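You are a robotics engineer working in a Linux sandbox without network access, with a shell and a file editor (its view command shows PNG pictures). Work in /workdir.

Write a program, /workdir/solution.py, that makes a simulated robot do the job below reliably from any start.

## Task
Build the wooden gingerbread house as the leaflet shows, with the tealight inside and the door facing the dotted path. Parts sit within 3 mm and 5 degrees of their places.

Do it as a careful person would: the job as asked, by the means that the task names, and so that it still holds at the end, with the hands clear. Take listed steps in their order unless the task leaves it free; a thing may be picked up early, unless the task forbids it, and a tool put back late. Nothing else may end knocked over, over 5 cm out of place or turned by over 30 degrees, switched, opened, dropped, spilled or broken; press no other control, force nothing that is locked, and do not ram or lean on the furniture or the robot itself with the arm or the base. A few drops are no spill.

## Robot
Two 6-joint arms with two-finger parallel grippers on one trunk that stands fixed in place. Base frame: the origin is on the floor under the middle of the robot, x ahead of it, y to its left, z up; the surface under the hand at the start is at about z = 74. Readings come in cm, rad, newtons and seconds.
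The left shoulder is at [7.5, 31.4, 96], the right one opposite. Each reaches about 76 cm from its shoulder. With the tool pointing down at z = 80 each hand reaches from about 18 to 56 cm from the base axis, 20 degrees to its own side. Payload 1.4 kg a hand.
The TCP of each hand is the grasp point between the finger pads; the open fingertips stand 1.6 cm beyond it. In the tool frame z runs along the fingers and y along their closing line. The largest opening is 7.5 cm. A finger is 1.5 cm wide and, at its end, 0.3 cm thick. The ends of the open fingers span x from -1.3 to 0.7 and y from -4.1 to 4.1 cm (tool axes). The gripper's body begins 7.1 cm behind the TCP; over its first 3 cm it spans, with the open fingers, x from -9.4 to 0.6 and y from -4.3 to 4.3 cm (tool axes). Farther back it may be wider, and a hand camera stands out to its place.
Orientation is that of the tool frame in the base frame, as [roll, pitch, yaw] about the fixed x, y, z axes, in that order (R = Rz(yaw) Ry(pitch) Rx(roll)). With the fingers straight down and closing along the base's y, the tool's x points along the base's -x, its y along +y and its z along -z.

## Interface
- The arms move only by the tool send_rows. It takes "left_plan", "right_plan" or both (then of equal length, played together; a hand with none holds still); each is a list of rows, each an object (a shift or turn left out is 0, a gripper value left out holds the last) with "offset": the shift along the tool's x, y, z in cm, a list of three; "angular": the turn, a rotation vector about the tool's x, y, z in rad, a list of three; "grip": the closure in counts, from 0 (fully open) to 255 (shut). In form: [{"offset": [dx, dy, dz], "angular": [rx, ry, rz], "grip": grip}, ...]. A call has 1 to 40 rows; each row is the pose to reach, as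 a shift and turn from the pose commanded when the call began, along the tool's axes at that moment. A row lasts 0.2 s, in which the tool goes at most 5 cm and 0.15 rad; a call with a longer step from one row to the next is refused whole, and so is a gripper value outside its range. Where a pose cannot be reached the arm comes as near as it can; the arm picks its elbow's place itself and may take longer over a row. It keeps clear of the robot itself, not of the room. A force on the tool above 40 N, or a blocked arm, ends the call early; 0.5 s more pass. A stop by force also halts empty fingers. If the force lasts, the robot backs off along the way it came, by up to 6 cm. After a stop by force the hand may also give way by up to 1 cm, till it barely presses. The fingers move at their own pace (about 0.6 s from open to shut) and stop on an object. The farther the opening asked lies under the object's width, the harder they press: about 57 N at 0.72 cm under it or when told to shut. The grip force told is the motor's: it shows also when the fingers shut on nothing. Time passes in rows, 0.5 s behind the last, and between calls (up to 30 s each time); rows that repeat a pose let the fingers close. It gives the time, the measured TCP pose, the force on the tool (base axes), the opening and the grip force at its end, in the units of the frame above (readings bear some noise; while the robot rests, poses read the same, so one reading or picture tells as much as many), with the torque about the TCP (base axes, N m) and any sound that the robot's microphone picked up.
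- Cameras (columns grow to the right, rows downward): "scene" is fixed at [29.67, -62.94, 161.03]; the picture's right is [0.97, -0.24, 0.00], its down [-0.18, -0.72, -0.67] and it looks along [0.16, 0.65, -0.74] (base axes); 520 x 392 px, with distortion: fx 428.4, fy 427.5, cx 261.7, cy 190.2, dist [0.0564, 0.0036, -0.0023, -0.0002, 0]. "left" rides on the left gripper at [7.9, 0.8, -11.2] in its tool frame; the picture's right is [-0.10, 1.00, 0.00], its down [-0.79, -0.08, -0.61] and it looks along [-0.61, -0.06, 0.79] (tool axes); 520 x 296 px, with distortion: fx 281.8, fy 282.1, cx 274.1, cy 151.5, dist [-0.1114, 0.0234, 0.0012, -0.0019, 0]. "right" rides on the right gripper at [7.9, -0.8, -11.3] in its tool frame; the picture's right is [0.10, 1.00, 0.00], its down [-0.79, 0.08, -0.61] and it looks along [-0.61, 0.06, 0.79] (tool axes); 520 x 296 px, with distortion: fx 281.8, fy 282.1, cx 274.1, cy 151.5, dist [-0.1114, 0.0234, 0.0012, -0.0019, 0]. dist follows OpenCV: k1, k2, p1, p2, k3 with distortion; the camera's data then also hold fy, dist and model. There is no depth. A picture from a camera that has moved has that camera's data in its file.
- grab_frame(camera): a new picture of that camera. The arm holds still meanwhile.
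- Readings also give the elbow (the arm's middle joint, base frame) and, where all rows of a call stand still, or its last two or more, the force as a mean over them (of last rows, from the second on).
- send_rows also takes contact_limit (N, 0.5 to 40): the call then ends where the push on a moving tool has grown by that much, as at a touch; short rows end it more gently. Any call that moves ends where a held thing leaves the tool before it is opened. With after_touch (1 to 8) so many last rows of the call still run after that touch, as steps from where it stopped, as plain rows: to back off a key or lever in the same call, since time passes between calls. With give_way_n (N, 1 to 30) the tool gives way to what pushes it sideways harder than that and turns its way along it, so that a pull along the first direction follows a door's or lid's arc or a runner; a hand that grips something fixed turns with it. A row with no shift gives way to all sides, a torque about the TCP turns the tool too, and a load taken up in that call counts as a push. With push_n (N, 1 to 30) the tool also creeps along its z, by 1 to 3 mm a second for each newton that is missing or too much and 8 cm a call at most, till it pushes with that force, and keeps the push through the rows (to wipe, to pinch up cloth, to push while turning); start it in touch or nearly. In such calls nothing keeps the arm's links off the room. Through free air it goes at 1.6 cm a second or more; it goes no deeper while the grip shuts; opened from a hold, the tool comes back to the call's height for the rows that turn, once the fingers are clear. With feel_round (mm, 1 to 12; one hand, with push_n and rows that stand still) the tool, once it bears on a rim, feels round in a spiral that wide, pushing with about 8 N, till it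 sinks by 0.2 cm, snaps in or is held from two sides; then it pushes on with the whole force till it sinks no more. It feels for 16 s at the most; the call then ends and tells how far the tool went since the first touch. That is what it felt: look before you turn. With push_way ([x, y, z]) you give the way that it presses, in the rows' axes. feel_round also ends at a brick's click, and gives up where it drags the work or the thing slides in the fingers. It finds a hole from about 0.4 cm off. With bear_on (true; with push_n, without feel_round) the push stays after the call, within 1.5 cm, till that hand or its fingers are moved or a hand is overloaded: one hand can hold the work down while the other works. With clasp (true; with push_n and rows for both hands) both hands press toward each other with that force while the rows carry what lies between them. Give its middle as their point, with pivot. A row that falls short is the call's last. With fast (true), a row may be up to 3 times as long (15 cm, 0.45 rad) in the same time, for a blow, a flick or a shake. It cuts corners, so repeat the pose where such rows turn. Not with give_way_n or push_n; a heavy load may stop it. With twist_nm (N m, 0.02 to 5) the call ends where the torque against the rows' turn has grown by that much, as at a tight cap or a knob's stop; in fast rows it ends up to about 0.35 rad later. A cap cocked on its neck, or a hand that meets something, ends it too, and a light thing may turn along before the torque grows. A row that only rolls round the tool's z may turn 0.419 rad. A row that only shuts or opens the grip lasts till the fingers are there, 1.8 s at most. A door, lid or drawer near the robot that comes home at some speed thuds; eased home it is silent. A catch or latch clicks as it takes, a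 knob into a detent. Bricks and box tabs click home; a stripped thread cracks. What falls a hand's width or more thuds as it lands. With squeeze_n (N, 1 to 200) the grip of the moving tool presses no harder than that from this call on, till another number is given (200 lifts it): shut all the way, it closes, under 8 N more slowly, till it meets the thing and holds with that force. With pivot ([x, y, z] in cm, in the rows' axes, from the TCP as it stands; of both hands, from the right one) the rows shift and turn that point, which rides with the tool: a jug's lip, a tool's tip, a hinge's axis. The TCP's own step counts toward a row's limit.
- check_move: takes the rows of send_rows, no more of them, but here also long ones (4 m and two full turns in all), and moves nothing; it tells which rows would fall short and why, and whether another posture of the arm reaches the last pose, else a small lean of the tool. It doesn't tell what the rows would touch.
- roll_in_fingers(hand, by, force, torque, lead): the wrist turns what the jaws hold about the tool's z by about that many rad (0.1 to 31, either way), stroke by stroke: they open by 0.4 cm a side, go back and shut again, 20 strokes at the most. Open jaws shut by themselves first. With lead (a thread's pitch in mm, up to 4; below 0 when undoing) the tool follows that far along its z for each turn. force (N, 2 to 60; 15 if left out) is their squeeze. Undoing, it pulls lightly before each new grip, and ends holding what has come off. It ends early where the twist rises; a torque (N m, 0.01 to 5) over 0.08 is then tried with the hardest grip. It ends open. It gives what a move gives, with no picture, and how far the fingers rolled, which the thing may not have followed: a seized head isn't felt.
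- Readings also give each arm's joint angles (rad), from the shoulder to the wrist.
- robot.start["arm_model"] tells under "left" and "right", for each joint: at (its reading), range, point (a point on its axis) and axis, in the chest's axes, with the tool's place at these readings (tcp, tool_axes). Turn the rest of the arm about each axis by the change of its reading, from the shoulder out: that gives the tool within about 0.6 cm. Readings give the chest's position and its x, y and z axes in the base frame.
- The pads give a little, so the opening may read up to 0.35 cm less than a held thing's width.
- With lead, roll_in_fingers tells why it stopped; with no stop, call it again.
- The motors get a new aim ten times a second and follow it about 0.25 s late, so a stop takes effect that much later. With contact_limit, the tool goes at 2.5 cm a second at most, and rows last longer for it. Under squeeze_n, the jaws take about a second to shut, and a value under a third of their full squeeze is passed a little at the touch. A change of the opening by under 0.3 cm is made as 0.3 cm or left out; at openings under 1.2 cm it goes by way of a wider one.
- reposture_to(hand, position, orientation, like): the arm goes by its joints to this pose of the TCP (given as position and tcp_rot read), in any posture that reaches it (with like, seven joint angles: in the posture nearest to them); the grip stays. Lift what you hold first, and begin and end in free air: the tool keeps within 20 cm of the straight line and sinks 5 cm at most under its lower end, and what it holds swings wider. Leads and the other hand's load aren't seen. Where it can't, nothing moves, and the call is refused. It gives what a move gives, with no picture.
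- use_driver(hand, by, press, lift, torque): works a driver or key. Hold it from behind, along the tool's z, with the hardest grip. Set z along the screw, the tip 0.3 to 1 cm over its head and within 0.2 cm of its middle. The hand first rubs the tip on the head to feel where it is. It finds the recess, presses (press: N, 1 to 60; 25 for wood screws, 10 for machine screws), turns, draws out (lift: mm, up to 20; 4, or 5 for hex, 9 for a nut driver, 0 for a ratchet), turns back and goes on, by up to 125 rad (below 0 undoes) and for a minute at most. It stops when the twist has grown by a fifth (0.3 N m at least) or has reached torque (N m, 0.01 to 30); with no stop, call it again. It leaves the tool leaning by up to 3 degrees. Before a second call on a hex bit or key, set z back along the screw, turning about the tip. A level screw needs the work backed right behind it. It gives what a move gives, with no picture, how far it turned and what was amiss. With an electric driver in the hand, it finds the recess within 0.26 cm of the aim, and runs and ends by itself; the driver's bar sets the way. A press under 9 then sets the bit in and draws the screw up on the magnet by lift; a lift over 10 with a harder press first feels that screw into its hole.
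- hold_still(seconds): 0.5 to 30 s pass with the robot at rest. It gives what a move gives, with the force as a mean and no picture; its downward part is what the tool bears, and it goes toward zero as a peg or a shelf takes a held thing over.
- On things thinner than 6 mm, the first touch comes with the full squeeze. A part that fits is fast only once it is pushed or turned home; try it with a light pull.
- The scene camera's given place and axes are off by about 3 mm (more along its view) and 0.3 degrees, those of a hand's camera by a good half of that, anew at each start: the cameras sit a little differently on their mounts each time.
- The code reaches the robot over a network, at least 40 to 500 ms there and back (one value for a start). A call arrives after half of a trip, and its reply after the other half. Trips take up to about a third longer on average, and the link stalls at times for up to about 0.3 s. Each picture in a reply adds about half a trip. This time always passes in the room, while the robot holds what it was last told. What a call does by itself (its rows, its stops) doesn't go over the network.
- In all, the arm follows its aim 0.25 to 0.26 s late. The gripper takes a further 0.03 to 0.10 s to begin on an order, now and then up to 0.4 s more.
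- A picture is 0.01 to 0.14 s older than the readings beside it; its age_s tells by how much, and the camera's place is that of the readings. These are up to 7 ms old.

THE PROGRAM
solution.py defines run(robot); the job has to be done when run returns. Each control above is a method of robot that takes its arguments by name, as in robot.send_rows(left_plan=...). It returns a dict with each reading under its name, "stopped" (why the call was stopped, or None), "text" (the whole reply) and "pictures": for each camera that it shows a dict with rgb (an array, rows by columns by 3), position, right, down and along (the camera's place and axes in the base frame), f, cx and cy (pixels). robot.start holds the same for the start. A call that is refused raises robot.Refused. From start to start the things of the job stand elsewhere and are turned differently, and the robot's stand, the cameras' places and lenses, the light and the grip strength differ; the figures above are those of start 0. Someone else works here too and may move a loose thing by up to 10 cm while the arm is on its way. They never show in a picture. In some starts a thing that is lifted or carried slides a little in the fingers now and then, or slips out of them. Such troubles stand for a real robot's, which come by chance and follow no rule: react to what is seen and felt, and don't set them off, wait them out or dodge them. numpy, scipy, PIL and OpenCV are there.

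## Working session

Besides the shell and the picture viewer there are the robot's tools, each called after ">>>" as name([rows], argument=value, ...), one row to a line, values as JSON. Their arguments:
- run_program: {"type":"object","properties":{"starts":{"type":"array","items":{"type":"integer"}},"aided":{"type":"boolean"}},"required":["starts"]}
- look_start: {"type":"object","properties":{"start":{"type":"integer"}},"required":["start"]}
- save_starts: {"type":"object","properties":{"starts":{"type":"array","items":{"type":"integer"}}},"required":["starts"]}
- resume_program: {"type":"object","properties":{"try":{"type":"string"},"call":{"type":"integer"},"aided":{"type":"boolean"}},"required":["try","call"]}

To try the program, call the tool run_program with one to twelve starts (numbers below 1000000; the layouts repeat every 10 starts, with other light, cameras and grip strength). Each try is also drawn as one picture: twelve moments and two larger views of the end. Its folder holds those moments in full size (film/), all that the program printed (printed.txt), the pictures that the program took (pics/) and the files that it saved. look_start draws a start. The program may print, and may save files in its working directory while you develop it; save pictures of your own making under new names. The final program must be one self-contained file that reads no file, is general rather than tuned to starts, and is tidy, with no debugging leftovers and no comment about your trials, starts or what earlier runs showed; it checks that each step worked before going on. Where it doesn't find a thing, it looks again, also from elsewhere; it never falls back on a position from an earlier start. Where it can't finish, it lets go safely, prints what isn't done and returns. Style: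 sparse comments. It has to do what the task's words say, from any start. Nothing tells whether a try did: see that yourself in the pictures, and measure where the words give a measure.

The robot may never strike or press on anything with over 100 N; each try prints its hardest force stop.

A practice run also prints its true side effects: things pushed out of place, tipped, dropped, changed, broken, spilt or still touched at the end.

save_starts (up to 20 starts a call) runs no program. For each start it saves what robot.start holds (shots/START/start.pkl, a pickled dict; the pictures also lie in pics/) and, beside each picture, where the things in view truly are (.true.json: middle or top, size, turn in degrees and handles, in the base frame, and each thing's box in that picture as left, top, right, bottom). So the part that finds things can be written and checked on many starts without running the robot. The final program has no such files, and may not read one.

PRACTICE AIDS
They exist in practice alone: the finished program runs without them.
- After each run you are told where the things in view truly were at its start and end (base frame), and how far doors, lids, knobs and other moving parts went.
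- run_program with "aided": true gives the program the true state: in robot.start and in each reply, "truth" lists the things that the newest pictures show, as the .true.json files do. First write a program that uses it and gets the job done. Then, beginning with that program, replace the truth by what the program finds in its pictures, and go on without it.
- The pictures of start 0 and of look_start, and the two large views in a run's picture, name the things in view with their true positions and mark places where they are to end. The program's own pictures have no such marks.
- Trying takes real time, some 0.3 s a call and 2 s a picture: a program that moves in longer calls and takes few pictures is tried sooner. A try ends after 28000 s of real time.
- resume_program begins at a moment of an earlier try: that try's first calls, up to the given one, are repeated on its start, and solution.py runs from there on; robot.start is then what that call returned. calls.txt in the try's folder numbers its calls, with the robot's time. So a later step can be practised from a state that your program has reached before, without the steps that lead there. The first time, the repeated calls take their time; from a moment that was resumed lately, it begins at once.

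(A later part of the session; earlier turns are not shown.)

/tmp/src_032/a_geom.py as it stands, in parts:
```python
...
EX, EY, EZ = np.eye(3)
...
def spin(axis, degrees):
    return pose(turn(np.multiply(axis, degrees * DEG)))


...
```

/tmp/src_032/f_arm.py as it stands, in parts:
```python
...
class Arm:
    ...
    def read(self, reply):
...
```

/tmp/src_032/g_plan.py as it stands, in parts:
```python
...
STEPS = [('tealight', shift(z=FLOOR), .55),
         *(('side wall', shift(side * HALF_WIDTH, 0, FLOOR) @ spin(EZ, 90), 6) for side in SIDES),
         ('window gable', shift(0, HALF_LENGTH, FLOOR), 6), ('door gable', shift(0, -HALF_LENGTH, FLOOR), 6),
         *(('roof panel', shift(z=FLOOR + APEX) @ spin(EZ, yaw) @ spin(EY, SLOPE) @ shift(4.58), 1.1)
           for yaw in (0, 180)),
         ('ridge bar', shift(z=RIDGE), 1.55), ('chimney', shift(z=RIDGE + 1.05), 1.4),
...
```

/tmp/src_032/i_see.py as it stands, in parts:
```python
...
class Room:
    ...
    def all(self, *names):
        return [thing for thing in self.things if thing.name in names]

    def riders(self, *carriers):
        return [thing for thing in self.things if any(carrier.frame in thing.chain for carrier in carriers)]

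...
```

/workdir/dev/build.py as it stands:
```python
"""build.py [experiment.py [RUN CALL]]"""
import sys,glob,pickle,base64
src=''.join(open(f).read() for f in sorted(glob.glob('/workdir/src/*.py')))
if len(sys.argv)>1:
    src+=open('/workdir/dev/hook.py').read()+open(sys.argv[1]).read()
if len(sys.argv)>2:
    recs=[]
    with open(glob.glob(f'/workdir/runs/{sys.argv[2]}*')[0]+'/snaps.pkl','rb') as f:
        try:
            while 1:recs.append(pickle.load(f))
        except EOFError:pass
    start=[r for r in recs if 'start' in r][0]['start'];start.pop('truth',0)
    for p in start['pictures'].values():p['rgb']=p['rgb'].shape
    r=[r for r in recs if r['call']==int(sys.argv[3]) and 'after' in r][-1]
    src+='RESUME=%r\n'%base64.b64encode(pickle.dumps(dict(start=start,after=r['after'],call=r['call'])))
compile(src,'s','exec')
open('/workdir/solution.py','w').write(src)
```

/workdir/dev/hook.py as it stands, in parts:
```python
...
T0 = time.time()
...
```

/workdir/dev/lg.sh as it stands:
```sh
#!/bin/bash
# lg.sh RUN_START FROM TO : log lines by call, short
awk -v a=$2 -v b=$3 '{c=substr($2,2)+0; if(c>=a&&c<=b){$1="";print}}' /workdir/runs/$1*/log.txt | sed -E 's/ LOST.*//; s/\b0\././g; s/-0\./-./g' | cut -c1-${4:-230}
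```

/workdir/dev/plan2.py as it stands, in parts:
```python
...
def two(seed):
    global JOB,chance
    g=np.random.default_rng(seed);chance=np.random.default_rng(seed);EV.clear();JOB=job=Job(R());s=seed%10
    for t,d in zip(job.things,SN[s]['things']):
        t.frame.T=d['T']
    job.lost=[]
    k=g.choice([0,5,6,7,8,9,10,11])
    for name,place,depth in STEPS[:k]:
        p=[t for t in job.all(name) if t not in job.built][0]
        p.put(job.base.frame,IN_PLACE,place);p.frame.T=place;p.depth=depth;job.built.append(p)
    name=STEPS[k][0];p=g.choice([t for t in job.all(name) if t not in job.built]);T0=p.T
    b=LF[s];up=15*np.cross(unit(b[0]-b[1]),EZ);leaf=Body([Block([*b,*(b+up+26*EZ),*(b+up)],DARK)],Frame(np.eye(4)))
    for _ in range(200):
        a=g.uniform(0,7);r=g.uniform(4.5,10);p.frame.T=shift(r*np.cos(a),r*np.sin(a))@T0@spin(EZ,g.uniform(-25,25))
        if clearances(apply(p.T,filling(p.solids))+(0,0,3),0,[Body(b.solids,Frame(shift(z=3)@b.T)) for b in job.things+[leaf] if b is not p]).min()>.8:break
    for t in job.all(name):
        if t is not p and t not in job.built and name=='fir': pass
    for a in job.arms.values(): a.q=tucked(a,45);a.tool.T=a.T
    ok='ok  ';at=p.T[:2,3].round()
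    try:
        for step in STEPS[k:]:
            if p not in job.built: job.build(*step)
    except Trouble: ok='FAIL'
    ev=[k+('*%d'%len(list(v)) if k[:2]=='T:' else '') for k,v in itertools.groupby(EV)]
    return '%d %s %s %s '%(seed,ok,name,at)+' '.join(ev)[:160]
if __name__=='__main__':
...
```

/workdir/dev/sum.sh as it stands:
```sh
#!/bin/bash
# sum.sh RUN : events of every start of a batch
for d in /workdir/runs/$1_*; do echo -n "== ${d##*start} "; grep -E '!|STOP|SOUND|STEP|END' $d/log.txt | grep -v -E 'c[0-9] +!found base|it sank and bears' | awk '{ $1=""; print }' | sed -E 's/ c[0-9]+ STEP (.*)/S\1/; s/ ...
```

>>> run_program(starts=[200,201,202,203,204,205,206,207,208,209,213,219])

```text
start 200: the program ran to its end; ended at 1479 s after 662 calls; force stops 0; side effects: none; picture: runs/032_start200/film.png
truly, at the start (base frame, cm): snowy house base middle [57.7, 2.4, 77.8], turned -84.0 degrees; door gable middle [59.1, 37.8, 81.0], turned -82.0 degrees; window gable middle [60.6, 26.3, 81.0], turned -82.0 degrees; side wall middle [54.3, 37.2, 77.9], turned -82.0 degrees; side wall middle [55.8, 25.7, 77.9], turned -82.0 degrees; roof panel middle [51.6, -17.4, 75.2], turned -88.0 degrees; roof panel middle [51.2, -29.5, 75.2], turned -91.0 degrees; ridge bar middle [67.7, -17.9, 75.2], turned -12.0 degrees; chimney middle [62.7, -34.8, 75.6], turned -100.0 degrees; battery tealight middle [42.5, 11.2, 75.8], turned -110.0 degrees; wooden fir middle [36.4, 19.5, 77.1], turned -61.0 degrees; wooden fir middle [44.5, 29.1, 77.1], turned -108.0 degrees; striped lamp post middle [49.1, 35.9, 77.1], turned -84.0 degrees; slotted wall holder middle [57.4, 31.8, 75.1], turned -82.0 degrees
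truly, at the end (base frame, cm): snowy house base middle [57.7, 2.4, 77.8], turned -84.0 degrees; door gable middle [55.5, 2.1, 81.8], turned -84.0 degrees; window gable middle [65.4, 3.1, 81.8], turned -84.0 degrees; side wall middle [60.9, -1.8, 78.7], turned 6.0 degrees; side wall middle [60.0, 7.1, 78.7], turned 6.0 degrees; roof panel middle [59.9, 7.0, 84.2], turned 96.0 degrees; roof panel middle [60.9, -1.7, 84.2], turned -84.0 degrees; ridge bar middle [60.3, 2.6, 87.6], turned 96.0 degrees; chimney middle [60.2, 2.6, 89.1], turned -80.0 degrees; wooden fir middle [51.3, -5.5, 78.7], turned -57.0 degrees; wooden fir middle [49.9, 8.6, 78.7], turned -70.0 degrees; striped lamp post middle [49.1, 4.5, 78.7], turned -154.0 degrees

start 201: the program ran to its end; ended at 1149 s after 543 calls; force stops 0; side effects: none; picture: runs/032_start201/film.png
truly, at the start (base frame, cm): snowy house base middle [52.3, 2.9, 77.8], turned -96.0 degrees; door gable middle [58.1, 33.5, 81.0], turned -90.0 degrees; window gable middle [58.0, 21.9, 81.0], turned -90.0 degrees; side wall middle [53.3, 33.6, 77.9], turned -90.0 degrees; side wall middle [53.2, 22.0, 77.9], turned -90.0 degrees; roof panel middle [50.8, -14.7, 75.2], turned -93.0 degrees; roof panel middle [42.7, -31.0, 75.2], turned -110.0 degrees; ridge bar middle [63.0, -18.5, 75.2], turned 3.0 degrees; chimney middle [56.5, -30.3, 75.6], turned -103.0 degrees; battery tealight middle [36.0, 15.1, 75.8], turned -97.0 degrees; wooden fir middle [38.9, 21.1, 77.1], turned -107.0 degrees; wooden fir middle [36.9, 30.1, 77.1], turned -119.0 degrees; striped lamp post middle [47.2, 35.9, 77.1], turned -85.0 degrees
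truly, at the end (base frame, cm): snowy house base middle [52.3, 2.9, 77.8], turned -96.0 degrees; door gable middle [50.1, 3.2, 81.8], turned -96.0 degrees; window gable middle [60.0, 2.1, 81.8], turned -96.0 degrees; side wall middle [55.5, 7.1, 78.7], turned -7.0 degrees; roof panel middle [55.6, 7.0, 84.2], turned 84.0 degrees; roof panel middle [54.4, -1.7, 84.2], turned -96.0 degrees; ridge bar middle [55.2, 2.5, 87.6], turned 83.0 degrees; chimney middle [55.2, 2.5, 89.1], turned 6.0 degrees; wooden fir middle [46.0, 10.8, 78.7], turned 157.0 degrees; wooden fir middle [44.4, -3.3, 78.7], turned -146.0 degrees; striped lamp post middle [44.4, 6.8, 78.7], turned -40.0 degrees

start 202: the program ran to its end; ended at 1385 s after 616 calls; force stops 0; side effects: none; picture: runs/032_start202/film.png
truly, at the start (base frame, cm): snowy house base middle [49.2, 2.3, 77.8], turned -100.0 degrees; door gable middle [59.1, 33.8, 81.0], turned -80.0 degrees; window gable middle [61.2, 22.4, 81.0], turned -80.0 degrees; side wall middle [54.4, 32.9, 77.9], turned -80.0 degrees; side wall middle [56.5, 21.5, 77.9], turned -80.0 degrees; roof panel middle [45.3, -15.3, 75.2], turned -91.0 degrees; roof panel middle [45.9, -31.0, 75.2], turned -79.0 degrees; ridge bar middle [59.2, -18.2, 75.2], turned -22.0 degrees; chimney middle [71.6, -30.8, 75.6], turned -102.0 degrees; battery tealight middle [47.0, 17.5, 75.8], turned -90.0 degrees; wooden fir middle [43.5, 23.9, 77.1], turned -68.0 degrees; wooden fir middle [43.2, 30.4, 77.1], turned -84.0 degrees; striped lamp post middle [47.7, 36.3, 77.1], turned -67.0 degrees
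truly, at the end (base frame, cm): snowy house base middle [49.3, 2.3, 77.8], turned -100.0 degrees; door gable middle [47.1, 2.7, 81.8], turned -100.0 degrees; window gable middle [56.9, 1.0, 81.8], turned -100.0 degrees; side wall middle [51.2, -2.6, 78.7], turned -10.0 degrees; side wall middle [52.7, 6.3, 78.7], turned -10.0 degrees; roof panel middle [52.8, 6.1, 84.2], turned 80.0 degrees; roof panel middle [51.2, -2.5, 84.2], turned -100.0 degrees; ridge bar middle [52.1, 1.8, 87.6], turned 80.0 degrees; chimney middle [52.1, 1.8, 89.1], turned -26.0 degrees; wooden fir middle [43.4, 10.5, 78.7], turned -74.0 degrees; wooden fir middle [41.0, -3.4, 78.7], turned -142.0 degrees; striped lamp post middle [41.7, 6.6, 78.7], turned -18.0 degrees

start 203: the program ran to its end; ended at 1359 s after 618 calls; force stops 0; side effects: none; picture: runs/032_start203/film.png
truly, at the start (base frame, cm): snowy house base middle [50.6, 2.1, 77.8], turned -86.0 degrees; door gable middle [63.8, 31.9, 81.0], turned -93.0 degrees; window gable middle [63.2, 20.3, 81.0], turned -93.0 degrees; side wall middle [59.0, 32.2, 77.9], turned -93.0 degrees; side wall middle [58.4, 20.6, 77.9], turned -93.0 degrees; roof panel middle [47.4, -16.3, 75.2], turned -84.0 degrees; roof panel middle [47.0, -31.9, 75.2], turned -81.0 degrees; ridge bar middle [67.1, -14.1, 75.2], turned 16.0 degrees; chimney middle [57.7, -33.7, 75.6], turned -82.0 degrees; battery tealight middle [35.6, 12.3, 75.8], turned -95.0 degrees; wooden fir middle [37.5, 22.6, 77.1], turned -112.0 degrees; wooden fir middle [36.4, 29.9, 77.1], turned -114.0 degrees; striped lamp post middle [49.9, 39.3, 77.1], turned -108.0 degrees
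truly, at the end (base frame, cm): snowy house base middle [50.6, 2.1, 77.8], turned -86.0 degrees; door gable middle [48.3, 2.0, 81.8], turned -86.0 degrees; side wall middle [52.9, 6.8, 78.7], turned -176.0 degrees; side wall middle [53.7, -2.1, 78.7], turned 4.0 degrees; roof panel middle [53.6, -2.0, 84.2], turned -86.0 degrees; roof panel middle [52.9, 6.7, 84.2], turned 94.0 degrees; ridge bar middle [53.4, 2.5, 87.6], turned 94.0 degrees; chimney middle [53.5, 2.6, 89.1], turned 20.0 degrees; wooden fir middle [44.0, -5.5, 78.7], turned -127.0 degrees; wooden fir middle [42.9, 8.7, 78.7], turned 159.0 degrees; striped lamp post middle [42.1, 4.5, 78.7], turned 52.0 degrees

start 204: the program ran to its end; ended at 1215 s after 610 calls; force stops 0; side effects: none; picture: runs/032_start204/film.png
truly, at the start (base frame, cm): snowy house base middle [57.1, 3.1, 77.8], turned -85.0 degrees; door gable middle [59.7, 34.1, 81.0], turned -80.0 degrees; window gable middle [61.8, 22.7, 81.0], turned -80.0 degrees; side wall middle [55.0, 33.3, 77.9], turned -80.0 degrees; side wall middle [57.1, 21.9, 77.9], turned -80.0 degrees; roof panel middle [44.4, -17.3, 75.2], turned -93.0 degrees; roof panel middle [45.6, -31.8, 75.2], turned -70.0 degrees; ridge bar middle [65.2, -17.5, 75.2], turned -15.0 degrees; chimney middle [73.3, -18.6, 75.6], turned -84.0 degrees; battery tealight middle [44.4, 18.9, 75.8], turned -110.0 degrees; wooden fir middle [35.1, 18.6, 77.1], turned -126.0 degrees; wooden fir middle [38.4, 26.6, 77.1], turned -71.0 degrees; striped lamp post middle [48.2, 41.4, 77.1], turned -101.0 degrees; slotted wall holder middle [58.4, 28.0, 75.1], turned -80.0 degrees
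truly, at the end (base frame, cm): snowy house base middle [57.1, 3.1, 77.8], turned -85.0 degrees; door gable middle [54.9, 2.8, 81.8], turned -85.0 degrees; window gable middle [64.9, 3.7, 81.8], turned -85.0 degrees; side wall middle [59.5, 7.8, 78.7], turned 5.0 degrees; roof panel middle [59.4, 7.6, 84.2], turned 95.0 degrees; roof panel middle [60.2, -1.1, 84.2], turned -85.0 degrees; ridge bar middle [59.9, 3.1, 87.6], turned -85.0 degrees; chimney middle [59.8, 3.1, 89.1], turned -64.0 degrees; wooden fir middle [50.6, -4.6, 78.7], turned -116.0 degrees; wooden fir middle [49.4, 9.5, 78.7], turned -34.0 degrees; striped lamp post middle [48.7, 5.3, 78.7], turned -94.0 degrees

start 205: the program ran to its end; ended at 1288 s after 592 calls; force stops 0; side effects: none; picture: runs/032_start205/film.png
truly, at the start (base frame, cm): snowy house base middle [50.4, 3.5, 77.8], turned -92.0 degrees; door gable middle [63.1, 33.5, 81.0], turned -82.0 degrees; window gable middle [64.7, 22.0, 81.0], turned -82.0 degrees; side wall middle [58.3, 32.9, 77.9], turned -82.0 degrees; side wall middle [59.9, 21.4, 77.9], turned -82.0 degrees; roof panel middle [44.0, -14.6, 75.2], turned -89.0 degrees; roof panel middle [40.3, -27.1, 75.2], turned -87.0 degrees; ridge bar middle [61.5, -17.3, 75.2], turned -38.0 degrees; chimney middle [65.0, -33.6, 75.6], turned -63.0 degrees; battery tealight middle [45.2, 17.7, 75.8], turned -84.0 degrees; wooden fir middle [49.0, 23.5, 77.1], turned -59.0 degrees; wooden fir middle [35.5, 26.7, 77.1], turned -113.0 degrees; striped lamp post middle [47.9, 28.9, 77.1], turned -69.0 degrees; slotted wall holder middle [61.5, 27.4, 75.1], turned -82.0 degrees
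truly, at the end (base frame, cm): snowy house base middle [50.4, 3.5, 77.8], turned -92.0 degrees; door gable middle [48.1, 3.6, 81.8], turned -92.0 degrees; window gable middle [58.1, 3.3, 81.8], turned -92.0 degrees; side wall middle [53.3, 7.9, 78.7], turned -2.0 degrees; side wall middle [52.9, -1.1, 78.7], turned -2.0 degrees; roof panel middle [53.4, 7.8, 84.2], turned 88.0 degrees; roof panel middle [52.9, -0.9, 84.2], turned -92.0 degrees; ridge bar middle [53.1, 3.3, 87.6], turned -92.0 degrees; chimney middle [53.1, 3.3, 89.1], turned 37.0 degrees; wooden fir middle [43.4, 10.8, 78.7], turned -17.0 degrees; wooden fir middle [43.0, -3.4, 78.7], turned -130.0 degrees; striped lamp post middle [42.2, 6.7, 78.7], turned -2.0 degrees

start 206: the program ran to its end; ended at 1431 s after 671 calls; force stops 0; side effects: none; picture: runs/032_start206/film.png
truly, at the start (base frame, cm): snowy house base middle [54.8, 3.2, 77.8], turned -90.0 degrees; door gable middle [60.4, 34.4, 81.0], turned -85.0 degrees; window gable middle [61.4, 22.8, 81.0], turned -85.0 degrees; side wall middle [55.6, 33.9, 77.9], turned -85.0 degrees; side wall middle [56.7, 22.4, 77.9], turned -85.0 degrees; roof panel middle [45.7, -15.6, 75.2], turned -71.0 degrees; roof panel middle [43.3, -29.5, 75.2], turned -99.0 degrees; ridge bar middle [63.3, -20.0, 75.2], turned 12.0 degrees; chimney middle [73.3, -25.9, 75.6], turned -58.0 degrees; battery tealight middle [38.3, 11.2, 75.8], turned -59.0 degrees; wooden fir middle [40.2, 19.3, 77.1], turned -96.0 degrees; wooden fir middle [40.6, 32.8, 77.1], turned -110.0 degrees; striped lamp post middle [47.3, 29.3, 77.1], turned -117.0 degrees
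truly, at the end (base frame, cm): snowy house base middle [54.8, 3.2, 77.8], turned -90.0 degrees; door gable middle [52.6, 3.3, 81.8], turned -91.0 degrees; window gable middle [62.6, 3.2, 81.8], turned -91.0 degrees; side wall middle [57.6, 7.7, 78.7], turned 179.0 degrees; roof panel middle [57.6, 7.6, 84.2], turned 89.0 degrees; roof panel middle [57.4, -1.2, 84.2], turned -91.0 degrees; ridge bar middle [57.7, 3.2, 87.6], turned 89.0 degrees; chimney middle [57.7, 3.2, 89.1], turned -24.0 degrees; wooden fir middle [47.6, -3.8, 78.7], turned -113.0 degrees; wooden fir middle [47.7, 10.4, 78.7], turned -89.0 degrees; striped lamp post middle [46.6, 6.3, 78.7], turned 145.0 degrees

start 207: the program ran to its end; ended at 1277 s after 601 calls; force stops 0; side effects: none; picture: runs/032_start207/film.png
truly, at the start (base frame, cm): snowy house base middle [49.0, 0.3, 77.8], turned -91.0 degrees; door gable middle [60.8, 30.7, 81.0], turned -98.0 degrees; window gable middle [59.2, 19.2, 81.0], turned -98.0 degrees; side wall middle [56.1, 31.4, 77.9], turned -98.0 degrees; side wall middle [54.5, 19.9, 77.9], turned -98.0 degrees; roof panel middle [47.8, -17.0, 75.2], turned -95.0 degrees; roof panel middle [44.9, -29.8, 75.2], turned -95.0 degrees; ridge bar middle [63.0, -18.6, 75.2], turned -14.0 degrees; chimney middle [71.7, -29.1, 75.6], turned -73.0 degrees; battery tealight middle [45.6, 14.9, 75.8], turned -112.0 degrees; wooden fir middle [40.4, 22.2, 77.1], turned -53.0 degrees; wooden fir middle [47.7, 25.4, 77.1], turned -65.0 degrees; striped lamp post middle [37.5, 28.2, 77.1], turned -89.0 degrees; slotted wall holder middle [57.6, 25.3, 75.1], turned -98.0 degrees
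truly, at the end (base frame, cm): snowy house base middle [49.1, 0.3, 77.8], turned -91.0 degrees; door gable middle [46.8, 0.4, 81.8], turned -92.0 degrees; window gable middle [56.8, 0.1, 81.8], turned -92.0 degrees; side wall middle [51.7, -4.2, 78.7], turned 178.0 degrees; side wall middle [51.9, 4.7, 78.7], turned -1.0 degrees; roof panel middle [51.9, 4.6, 84.2], turned 88.0 degrees; roof panel middle [51.8, -4.1, 84.2], turned -92.0 degrees; ridge bar middle [51.7, 0.4, 87.6], turned -92.0 degrees; chimney middle [51.8, 0.4, 89.1], turned 1.0 degrees; wooden fir middle [42.0, 7.6, 78.7], turned -3.0 degrees; wooden fir middle [41.7, -6.6, 78.7], turned 34.0 degrees; striped lamp post middle [40.9, 3.5, 78.7], turned -68.0 degrees

start 208: the program ran to its end; ended at 1433 s after 640 calls; force stops 0; side effects: none; picture: runs/032_start208/film.png
truly, at the start (base frame, cm): snowy house base middle [49.3, 12.8, 77.8], turned -85.0 degrees; door gable middle [60.4, 43.9, 81.0], turned -68.0 degrees; window gable middle [64.8, 33.2, 81.0], turned -68.0 degrees; side wall middle [55.9, 42.1, 77.9], turned -68.0 degrees; side wall middle [60.4, 31.4, 77.9], turned -68.0 degrees; roof panel middle [46.3, -7.2, 75.2], turned -85.0 degrees; roof panel middle [50.1, -22.0, 75.2], turned -72.0 degrees; ridge bar middle [63.3, -6.4, 75.2], turned -13.0 degrees; chimney middle [64.5, -19.8, 75.6], turned -93.0 degrees; battery tealight middle [48.0, 29.2, 75.8], turned -120.0 degrees; wooden fir middle [39.5, 27.4, 77.1], turned -95.0 degrees; wooden fir middle [42.4, 38.7, 77.1], turned -58.0 degrees; striped lamp post middle [47.7, 42.5, 77.1], turned -54.0 degrees; slotted wall holder middle [60.4, 37.6, 75.1], turned -68.0 degrees
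truly, at the end (base frame, cm): snowy house base middle [44.0, 15.0, 77.8], turned -85.0 degrees; door gable middle [41.8, 14.8, 81.8], turned -85.0 degrees; window gable middle [51.8, 15.6, 81.8], turned -85.0 degrees; side wall middle [47.1, 10.7, 78.7], turned 4.0 degrees; side wall middle [46.4, 19.7, 78.7], turned 5.0 degrees; roof panel middle [47.0, 10.9, 84.2], turned -85.0 degrees; roof panel middle [46.4, 19.6, 84.2], turned 95.0 degrees; ridge bar middle [46.7, 15.3, 87.6], turned -85.0 degrees; chimney middle [46.6, 15.3, 89.1], turned 0.0 degrees; wooden fir middle [37.5, 7.4, 78.7], turned 35.0 degrees; wooden fir middle [36.3, 21.5, 78.7], turned -59.0 degrees; striped lamp post middle [35.6, 17.3, 78.7], turned -111.0 degrees

start 209: the program ran to its end; ended at 1308 s after 575 calls; force stops 0; side effects: none; picture: runs/032_start209/film.png
truly, at the start (base frame, cm): snowy house base middle [57.6, 2.3, 77.8], turned -100.0 degrees; door gable middle [61.1, 33.4, 81.0], turned -102.0 degrees; window gable middle [58.7, 22.1, 81.0], turned -102.0 degrees; side wall middle [56.4, 34.4, 77.9], turned -102.0 degrees; side wall middle [54.0, 23.1, 77.9], turned -102.0 degrees; roof panel middle [50.4, -16.6, 75.2], turned -100.0 degrees; roof panel middle [42.3, -30.3, 75.2], turned -89.0 degrees; ridge bar middle [61.8, -18.5, 75.2], turned -10.0 degrees; chimney middle [54.3, -30.1, 75.6], turned -79.0 degrees; battery tealight middle [43.1, 18.4, 75.8], turned -104.0 degrees; wooden fir middle [40.3, 24.7, 77.1], turned -83.0 degrees; wooden fir middle [42.0, 29.9, 77.1], turned -93.0 degrees; striped lamp post middle [46.1, 34.9, 77.1], turned -123.0 degrees; slotted wall holder middle [57.5, 28.2, 75.1], turned -102.0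 degrees
truly, at the end (base frame, cm): snowy house base middle [57.6, 2.3, 77.8], turned -100.0 degrees; door gable middle [55.4, 2.7, 81.8], turned -100.0 degrees; side wall middle [61.1, 6.2, 78.7], turned 170.0 degrees; roof panel middle [61.1, 6.2, 84.2], turned 80.0 degrees; roof panel middle [59.6, -2.5, 84.2], turned -100.0 degrees; ridge bar middle [60.5, 1.9, 87.6], turned 80.0 degrees; chimney middle [60.5, 2.0, 89.1], turned 27.0 degrees; wooden fir middle [51.8, 10.5, 78.7], turned -176.0 degrees; wooden fir middle [49.3, -3.4, 78.7], turned -28.0 degrees; striped lamp post middle [50.0, 6.7, 78.7], turned -71.0 degrees

start 213: the program ran to its end; ended at 1296 s after 611 calls; force stops 0; side effects: none; picture: runs/032_start213/film.png
truly, at the start (base frame, cm): snowy house base middle [50.6, 2.1, 77.8], turned -86.0 degrees; door gable middle [63.8, 31.9, 81.0], turned -93.0 degrees; window gable middle [63.2, 20.3, 81.0], turned -93.0 degrees; side wall middle [59.0, 32.2, 77.9], turned -93.0 degrees; side wall middle [58.4, 20.6, 77.9], turned -93.0 degrees; roof panel middle [47.4, -16.3, 75.2], turned -84.0 degrees; roof panel middle [47.0, -31.9, 75.2], turned -81.0 degrees; ridge bar middle [67.1, -14.1, 75.2], turned 16.0 degrees; chimney middle [57.7, -33.7, 75.6], turned -82.0 degrees; battery tealight middle [35.6, 12.3, 75.8], turned -95.0 degrees; wooden fir middle [37.5, 22.6, 77.1], turned -112.0 degrees; wooden fir middle [36.4, 29.9, 77.1], turned -114.0 degrees; striped lamp post middle [49.9, 39.3, 77.1], turned -108.0 degrees; slotted wall holder middle [61.1, 26.2, 75.1], turned -93.0 degrees
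truly, at the end (base frame, cm): snowy house base middle [50.6, 2.1, 77.8], turned -86.0 degrees; door gable middle [48.3, 2.0, 81.8], turned -86.0 degrees; side wall middle [53.0, 6.8, 78.7], turned -176.0 degrees; roof panel middle [53.6, -2.0, 84.2], turned -86.0 degrees; roof panel middle [53.0, 6.7, 84.2], turned 94.0 degrees; ridge bar middle [53.5, 2.5, 87.6], turned 94.0 degrees; chimney middle [53.5, 2.5, 89.1], turned -66.0 degrees; wooden fir middle [44.0, -5.5, 78.7], turned -6.0 degrees; wooden fir middle [42.9, 8.6, 78.7], turned -76.0 degrees; striped lamp post middle [42.1, 4.5, 78.7], turned 154.0 degrees

start 219: the program ran to its end; ended at 1406 s after 683 calls; force stops 0; side effects: none; picture: runs/032_start219/film.png
truly, at the start (base frame, cm): snowy house base middle [57.6, 2.3, 77.8], turned -100.0 degrees; door gable middle [61.1, 33.4, 81.0], turned -102.0 degrees; window gable middle [58.7, 22.1, 81.0], turned -102.0 degrees; side wall middle [56.4, 34.4, 77.9], turned -102.0 degrees; side wall middle [54.0, 23.1, 77.9], turned -102.0 degrees; roof panel middle [50.4, -16.6, 75.2], turned -100.0 degrees; roof panel middle [42.3, -30.3, 75.2], turned -89.0 degrees; ridge bar middle [61.8, -18.5, 75.2], turned -10.0 degrees; chimney middle [54.3, -30.1, 75.6], turned -79.0 degrees; battery tealight middle [43.1, 18.4, 75.8], turned -104.0 degrees; wooden fir middle [40.3, 24.7, 77.1], turned -83.0 degrees; wooden fir middle [42.0, 29.9, 77.1], turned -93.0 degrees; striped lamp post middle [46.1, 34.9, 77.1], turned -123.0 degrees
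truly, at the end (base frame, cm): snowy house base middle [57.6, 2.3, 77.8], turned -100.0 degrees; door gable middle [55.4, 2.7, 81.8], turned -100.0 degrees; window gable middle [65.3, 1.0, 81.8], turned -100.0 degrees; side wall middle [61.1, 6.2, 78.7], turned 170.0 degrees; side wall middle [59.6, -2.6, 78.7], turned 170.0 degrees; roof panel middle [61.0, 6.2, 84.2], turned 80.0 degrees; roof panel middle [59.5, -2.5, 84.2], turned -100.0 degrees; ridge bar middle [60.5, 1.9, 87.6], turned 80.0 degrees; chimney middle [60.5, 1.9, 89.1], turned -3.0 degrees; wooden fir middle [51.8, 10.5, 78.7], turned -53.0 degrees; wooden fir middle [49.3, -3.4, 78.7], turned 4.0 degrees; striped lamp post middle [50.1, 6.7, 78.7], turned -71.0 degrees
```

```bash
cd /workdir && bash dev/sum.sh 032; c=$(grep -m1 'gone base' runs/032_start208/log.txt | awk '{print substr($2,2)}'); bash dev/lg.sh 032_start208 $((c-8)) $((c+12)) 190 | grep -v 'part \['
```

```text
== 200 S-1; c307 gone roof panel 7 320; c307 T:the roof panel has moved; c311 found roof panel;S6; c662 END;
== 201 S-1; c543 END;
== 202 S-1; c616 END;
== 203 S-1; c14 gone chimney 23 77; c14 found chimney;S0; c56 slip [0.04 -0.05 0.09 -1.8 -2.5 0.1] 40 -> 63;S1; c618 END;
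== 204 S-1; c65 gone lamp post 49 136; c65 found lamp post;S2; c610 END;
== 205 S-1; c23 gone tealight 4 123; c23 T:the tealight has moved; c29 found tealight;S1; c592 END;
== 206 S-1; c10 found base;S0; c39 slip [0.13 0.11 -0.04 2.8 -3.0 -0.1] 93 -> 114;S1; c329 gone roof panel 4 325; c329 found roof panel; c329 T:the roof panel has moved;S6; c671 END;
== 207 S-1; c601 END;
== 208 S-1; c14 found base;S0; c29 gone base 15 333; c29 found base; c29 T:the base has moved; c58 slip [-0.02 -0.18 0.11 0.5 -0.0 -0.1] 103 -> 128;S1; c640 END;
== 209 S-1; c575 END;
== 213 S-1; c611 END;
== 219 S-1; c683 END;
 c21 travel right 1 to [ 31.3 -18.24 99.92] qerr [ 3 5 -1 5 -2 -17]
 c22 mount right [.21 .23 .07 -.0 .2 .2]
 c22 found roof panel [. .] -> [ 51.27 -21.68] -70.4
 c22 look r ba:242/243 ro:288/288 ro:280/280 fi:54/54 fi:49/49 ri:96/96 | r[-.76 -.07 .17 -2.3 -3.0 -.4]
 c23 travel right 1 to [ 36.85 -15.48 94.09] qerr [ -2 7 -13 10 -8 7]
 c24 mount right [.21 .22 .08 .0 .2 .3]
 c24 look r ba:287/290 ro:307/307 ro:271/273 fi:71/73 fi:49/49 ri:117/117 ch:57/59 | r[.14 .20 .05 -.5 -.3 -.1]
 c25 travel right 1 to [ 35.93 -27.42 96.05] qerr [ 0 -2 0 -2 6 3]
 c26 mount right [.21 .23 .07 .0 .2 .3]
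 c26 look r ba:156/162 ro:293/293 ro:298/298 fi:42/42 ri:94/94 | r[-.09 -.05 -.03 .1 -.1 .0]
 c26 STEP 0
 c26 PICK left tealight [47.94 29.63 74. ] tool z [ .29 .18 -.94]
 c27 jaws left 5.35 -> 5.4 .0
 c28 travel left 1 to [35.57 22.26 82.72] qerr [ 3 2 4 -6 -2 2]
 c29 !gone base 15 333
 c29 !found base [52.28 13.33] -> [46.9 15.44] -84.0
 c29 look l ba:315/331 te:87/90 fi:103/108 | l[-.01 .01 -.03 -.0 .1 -.0]
 c29 !TROUBLE the base has moved
 c29 PICK left tealight [48.01 29.62 74. ] tool z [ .29 .18 -.94]
 c29 jaws left 5.35 -> 5.4 .1
 c30 travel left 2 to [37.38 25.76 86.49] qerr [-6 -3 1 1 2 -6]
 c31 look l ba:301/307 ro:77/77 te:104/105 fi:38/62 ri:88/92 | l[-.11 -.12 -.05 .2 -.0 -.0]
 c32 travel left 1 to [45.53 28.23 82.81] qerr [-1 5 0 8 -1 3]
 c33 look l ba:287/321 ho:162/162 te:139/140 la:147/150 fi:159/159 si:184/193 | l[.15 -.08 .05 .3 .3 -.0]
 c34 slide [.34 -.04 -3.29 -.0 .9 -.1] -> [-.25 -.23 -.18 .2 -.7 .1] F [.5, -.3, .5] w 5.4
 c36 look l ba:283/320 ho:182/182 te:153/155 la:184/189 fi:188/190 si:209/210 | l[-.02 -.08 -.00 .3 .1 .0]
 c36 align [-.10 -.15 -.02 .2 -.4 2.3]
 c39 look l ba:267/310 ho:178/180 te:154/155 la:175/178 fi:184/186 si:218/220 | l[.01 .01 .00 .1 .1 .0]
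 c39 align [.10 .08 -.06 -.0 .1 3.4] ok
 c40 slide [.10 .08 -3.56 -.0 .1 3.4] -> [.10 -.08 -.06 .1 .2 .1] F [1.5, -.5, .2] w 5.4
```

```bash
cd /workdir && python - <<'E'
s=open('dev/plan2.py').read()
s=s.replace("k=g.choice([0,5,6,7,8,9,10,11])","k=0")
s=s.replace("name=STEPS[k][0];p=g.choice([t for t in job.all(name) if t not in job.built]);T0=p.T","p=job.base if seed//10%3 else job.holder;name=p.name;T0=p.T")
s=s.replace("@T0@spin(EZ,g.uniform(-25,25))","@T0@spin(EZ,g.uniform(-3,3))").replace("if b is not p]).min()>.8:break","if b not in job.riders(p)]).min()>.8:break")
s=s.replace("' '.join(ev)[:160]","' '.join(ev)[:220]").replace("'%d %s %s %s '%(seed,ok,name,at)","'%d %s %s %s>%s '%(seed,ok,name,T0[:2,3].round(),at)")
open('dev/plan3.py','w').write(s)
E
(timeout 1500 python dev/plan3.py 'range(0,120)' > /tmp/p3.txt 2>&1 &) ; sleep 575; wc -l /tmp/p3.txt
```

```text
41 /tmp/p3.txt
```

```bash
sleep 570; wc -l /tmp/p3.txt; grep -E 'FAIL|T:|blind|[RL]-?0\.[0-1]|[RL]-|Error' /tmp/p3.txt | cut -c1-260
```

```text
78 /tmp/p3.txt
0 FAIL holder [57. 31.]>[66. 34.] teL T:no hand reaches both the side wall and its place*7
3 FAIL holder [61. 26.]>[66. 29.] teR T:no hand reaches both the side wall and its place*7
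4 FAIL holder [59. 28.]>[66. 30.] teL T:no hand reaches both the side wall and its place*7
9 ok   holder [58. 29.]>[64. 27.] teR siL-0.0 siL siL-0.3 wiL doL roR ~ roL riR chR laL fiL
34 FAIL holder [59. 28.]>[68. 28.] teL T:no hand reaches both the side wall and its place*7
38 ok   holder [61. 37.]>[61. 47.] teL siL-0.1 siL siL-0.3 wiL doL roR ~ roL riL0.3 chR laL fiL
60 FAIL holder [57. 31.]>[65. 37.] teL T:no hand reaches both the side wall and its place*7
61 ok   holder [56. 27.]>[63. 34.] teL siL-0.0 siL siL-0.3 wiL doL roR ~ roL riR chR laL fiL
64 FAIL holder [59. 28.]>[66. 30.] teL T:no hand reaches both the side wall and its place*7
66 ok   holder [58. 29.]>[63. 36.] teR siL-0.2 siL siL-0.4 wiL doL roR ~ roL riR chR laL fiR fiL
67 ok   holder [58. 25.]>[63. 26.] teL siL0.0 siL siL-0.1 wiL doL roR ~ roL riR chR laL fiL
68 FAIL holder [61. 37.]>[66. 43.] teL T:no hand reaches both the side wall and its place*7
69 ok   holder [58. 29.]>[65. 32.] teR siL0.1 siL siL0.3 wiL doL roR ~ roL riR chR laL fiL
```

```bash
cd /workdir && pkill -f plan3.py; grep -c base /tmp/p3.txt; grep FAIL /tmp/p3.txt | grep -c base; python dev/build.py && python - <<'E'
import ast,re,collections
s=open('solution.py').read();t=ast.parse(s)
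words=collections.Counter(re.findall(r'[A-Za-z_]\w*',s))
defs=set()
for n in ast.walk(t):
    if isinstance(n,(ast.FunctionDef,ast.ClassDef)):defs.add(n.name)
    if isinstance(n,ast.Name) and isinstance(n.ctx,ast.Store):defs.add(n.id)
    if isinstance(n,ast.Attribute) and isinstance(n.ctx,ast.Store):defs.add(n.attr)
loads=collections.Counter([n.id for n in ast.walk(t) if isinstance(n,ast.Name) and isinstance(n.ctx,ast.Load)]+[n.attr for n in ast.walk(t) if isinstance(n,ast.Attribute) and isinstance(n.ctx,ast.Load)])
print('never read',[d for d in defs if not loads[d]])
for f in ast.walk(t):
    if isinstance(f,ast.FunctionDef):
        used={n.id for n in ast.walk(f) if isinstance(n,ast.Name) and isinstance(n.ctx,ast.Load)}
        st={n.id for n in ast.walk(f) if isinstance(n,ast.Name) and isinstance(n.ctx,ast.Store)}|{a.arg for a in f.args.args}
        if st-used-{'_','self'}:print(f.name,st-used-{'_','self'})
for i,l in enumerate(s.splitlines(),1):
    if len(l)>120:print(i,len(l),l.strip()[:60])
print([l.strip() for l in s.splitlines() if '#' in l])
print(len(s.splitlines()))
E
grep -n '\.share\b\|lean(\|free=free\|, free)\|pace=\|sets = \|return sets' solution.py
```

```text
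55
0
never read ['lean', 'run', '_']
snowflake {'y'}
panes {'y'}
504 121 profiles = sampled(soft, spot[:, None] + fine * PROFILE[:, N
1657 123 given, taken = grips.pair(first[giver, part], grip_scores(gi
['# Lengths are in cm; a pose is a 4 x 4 matrix.', '# ---------------------------------------------------------------- drawing known shapes', '# Scattered sample points keep straight edges from snapping to the pixel grid.', '# ---------------------------------------------------------------- the kit and the hand', "# Each shape stands on z = 0. The house's origin lies under the ring, with y toward its back.", '# ---------------------------------------------------------------- fitting shapes to pictures', '# An edge as drawn, or with a shadow on one of its sides.', '# Neighbouring edge points err together, so each counts for little.', "# ---------------------------------------------------------------- the arms' geometry", '# ---------------------------------------------------------------- moving one arm', "# Errors of the readings: six joint zeros, a shift of the arm, the first joint's play, a passing error at the hand.", '# ---------------------------------------------------------------- planning grips and ways', "# The leaflet's order: part, its place on the base, and how deep it goes down along its own z.", '# Where the fingertips end on each part, and how wide it is there.', "# Taken higher up, a small part leaves the flat hand's camera room over the table.", '# Near both ends the way need be no wider than they are.', '# ---------------------------------------------------------------- finding things', '# ---------------------------------------------------------------- keeping track of the kit', '# How far a piece may be from where it is expected, in cm and degrees along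 its own axes.', '# ---------------------------------------------------------------- the job', '# Posts to look from: swing, reach, height, pitch, roll and twist.', '# ---- moving', '# ---- looking round', '# ---- taking', '# Standing in the opposite slot, the wall offers more grips than in the holder.', '# ---- placing', '# ---- the whole']
1849
83:def lean(T):
95:        self.corners, self.normals, self.offsets = hull.points[hull.vertices], planes[:, :3], -planes[:, 3]
578:    sets = [Edges(view, bodies) for view in views if any(body.tracked for body in bodies)]
597:    sets = []
599:        sets = edge_sets(views, bodies)
609:    return sets
893:    def travel(self, stops, pace=3.):
904:    def slide(self, goal, pace=.6, free=True):
913:        self.follow(np.clip(path, *(self.linkage.range + (.02, -.02)).T), free)
930:        self.follow(np.linspace(self.q, self.q + step, count + 1)[1:], free)
955:        self.turn_by(step, free)
961:            self.slide(goal @ inv(riding), free=free)
963:            if within(goal, self.T @ riding, tolerance, .6) or not self.nudge(self.T @ riding, goal, tolerance, free):
969:            self.slide(way_out, pace=.5, free=False)
1259:def agreement(seen, wanted, free):
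1719:        arm.slide(shift(z=TABLE - part.T[2, 3] - .25) @ arm.T, pace=.3, free=False)
1784:                arm.slide(seat() @ shift(z=height - stride) @ inv(part.T) @ arm.T, pace=.4, free=False)
```

```bash
cd /workdir && ls src dev && wc -l src/* solution.py && grep -n "def lean\|lean(\|share\|sets" src/*.py | head -50 && awk 'length>120 {print FILENAME": "FNR": "$0}' src/*.py
```

```text
dev:
build.py
e0.py
e1.py
e2.py
e3.py
e4.py
e_relay.py
er.py
ev.py
ev2.py
fake.py
hook.py
ins.py
lg.sh
plan.py
plan2.py
plan3.py
sub.py
sum.sh
truths.py
view.py

src:
a_geom.py
b_render.py
c_models.py
d_fit.py
e_kin.py
f_arm.py
g_plan.py
h_find.py
i_see.py
j_job.py
    84 src/a_geom.py
   150 src/b_render.py
   155 src/c_models.py
   237 src/d_fit.py
    77 src/e_kin.py
   275 src/f_arm.py
   176 src/g_plan.py
   110 src/h_find.py
   165 src/i_see.py
   420 src/j_job.py
  1849 solution.py
  3698 total
src/a_geom.py:71:def within(goal, T, tolerance, share=1.):
src/a_geom.py:72:    return (abs(offset(goal, T)) < share * sizes(tolerance)).all()
src/a_geom.py:83:def lean(T):
src/b_render.py:11:        self.corners, self.normals, self.offsets = hull.points[hull.vertices], planes[:, :3], -planes[:, 3]
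src/b_render.py:15:        room = self.offsets - self.normals @ origin
src/b_render.py:26:        return (points @ self.normals.T - self.offsets).max(-1)
src/d_fit.py:51:    def share(self):
src/d_fit.py:188:def edge_sets(views, bodies):
src/d_fit.py:189:    sets = [Edges(view, bodies) for view in views if any(body.tracked for body in bodies)]
src/d_fit.py:190:    return [edges for edges in sets if len(edges.owner)]
src/d_fit.py:195:    sets, rng, steps = edge_sets(views, bodies), np.random.default_rng(0), np.zeros((1, 6))
src/d_fit.py:200:        score = sum(edges.likeness(frame, steps, width) for edges in sets) - .3 * (steps @ frame.stiff * steps).sum(1)
src/d_fit.py:208:    sets = []
src/d_fit.py:210:        sets = edge_sets(views, bodies)
src/d_fit.py:212:            for edges in sets:
src/d_fit.py:215:                settle(frames, sets, scale)
src/d_fit.py:217:        body.edges = sum((edges.owner == n).sum() for edges in sets)
src/d_fit.py:219:                           for edges in sets)
src/d_fit.py:220:    return sets
src/d_fit.py:223:def settle(frames, sets, scale):
src/d_fit.py:228:    for edges in sets:
src/f_arm.py:230:        """Loads each soft joint by its share of a force, in newtons, at a point of the hand; then eases off."""
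src/g_plan.py:113:    """Clearance as a share of what is wanted: little at the fingertips, more toward the wrist."""
src/h_find.py:106:    """How alike in pattern and contrast the free samples are, and what share of them is free."""
src/i_see.py:31:def share(things):
src/i_see.py:124:        edges, before = sum(gable.edges for gable in pair), share(pair)
src/i_see.py:131:            if share(pair) < before + .12:
src/i_see.py:141:        if len(thing.chain) > 1 or edges < 25 or share(group) > .6:
src/i_see.py:146:        if (shown > .55).any() and alike[shown > .55].max() < min(.6, 1.05 - share(group)):
src/i_see.py:148:        return edges > 50 and share(group) < .3
src/i_see.py:160:                    if score > .6 and score + share(group) / 2 > .97:
src/i_see.py:161:                        found.append((score + share(group), self.backup()))
src/d_fit.py: 115:         profiles = sampled(soft, spot[:, None] + fine * PROFILE[:, None] * normal[:, None])[:, None] * SHADOWS[..., None]
src/j_job.py: 228:             given, taken = grips.pair(first[giver, part], grip_scores(giver, part.name, spot @ grips.held, 2 * EZ, bodies))
```

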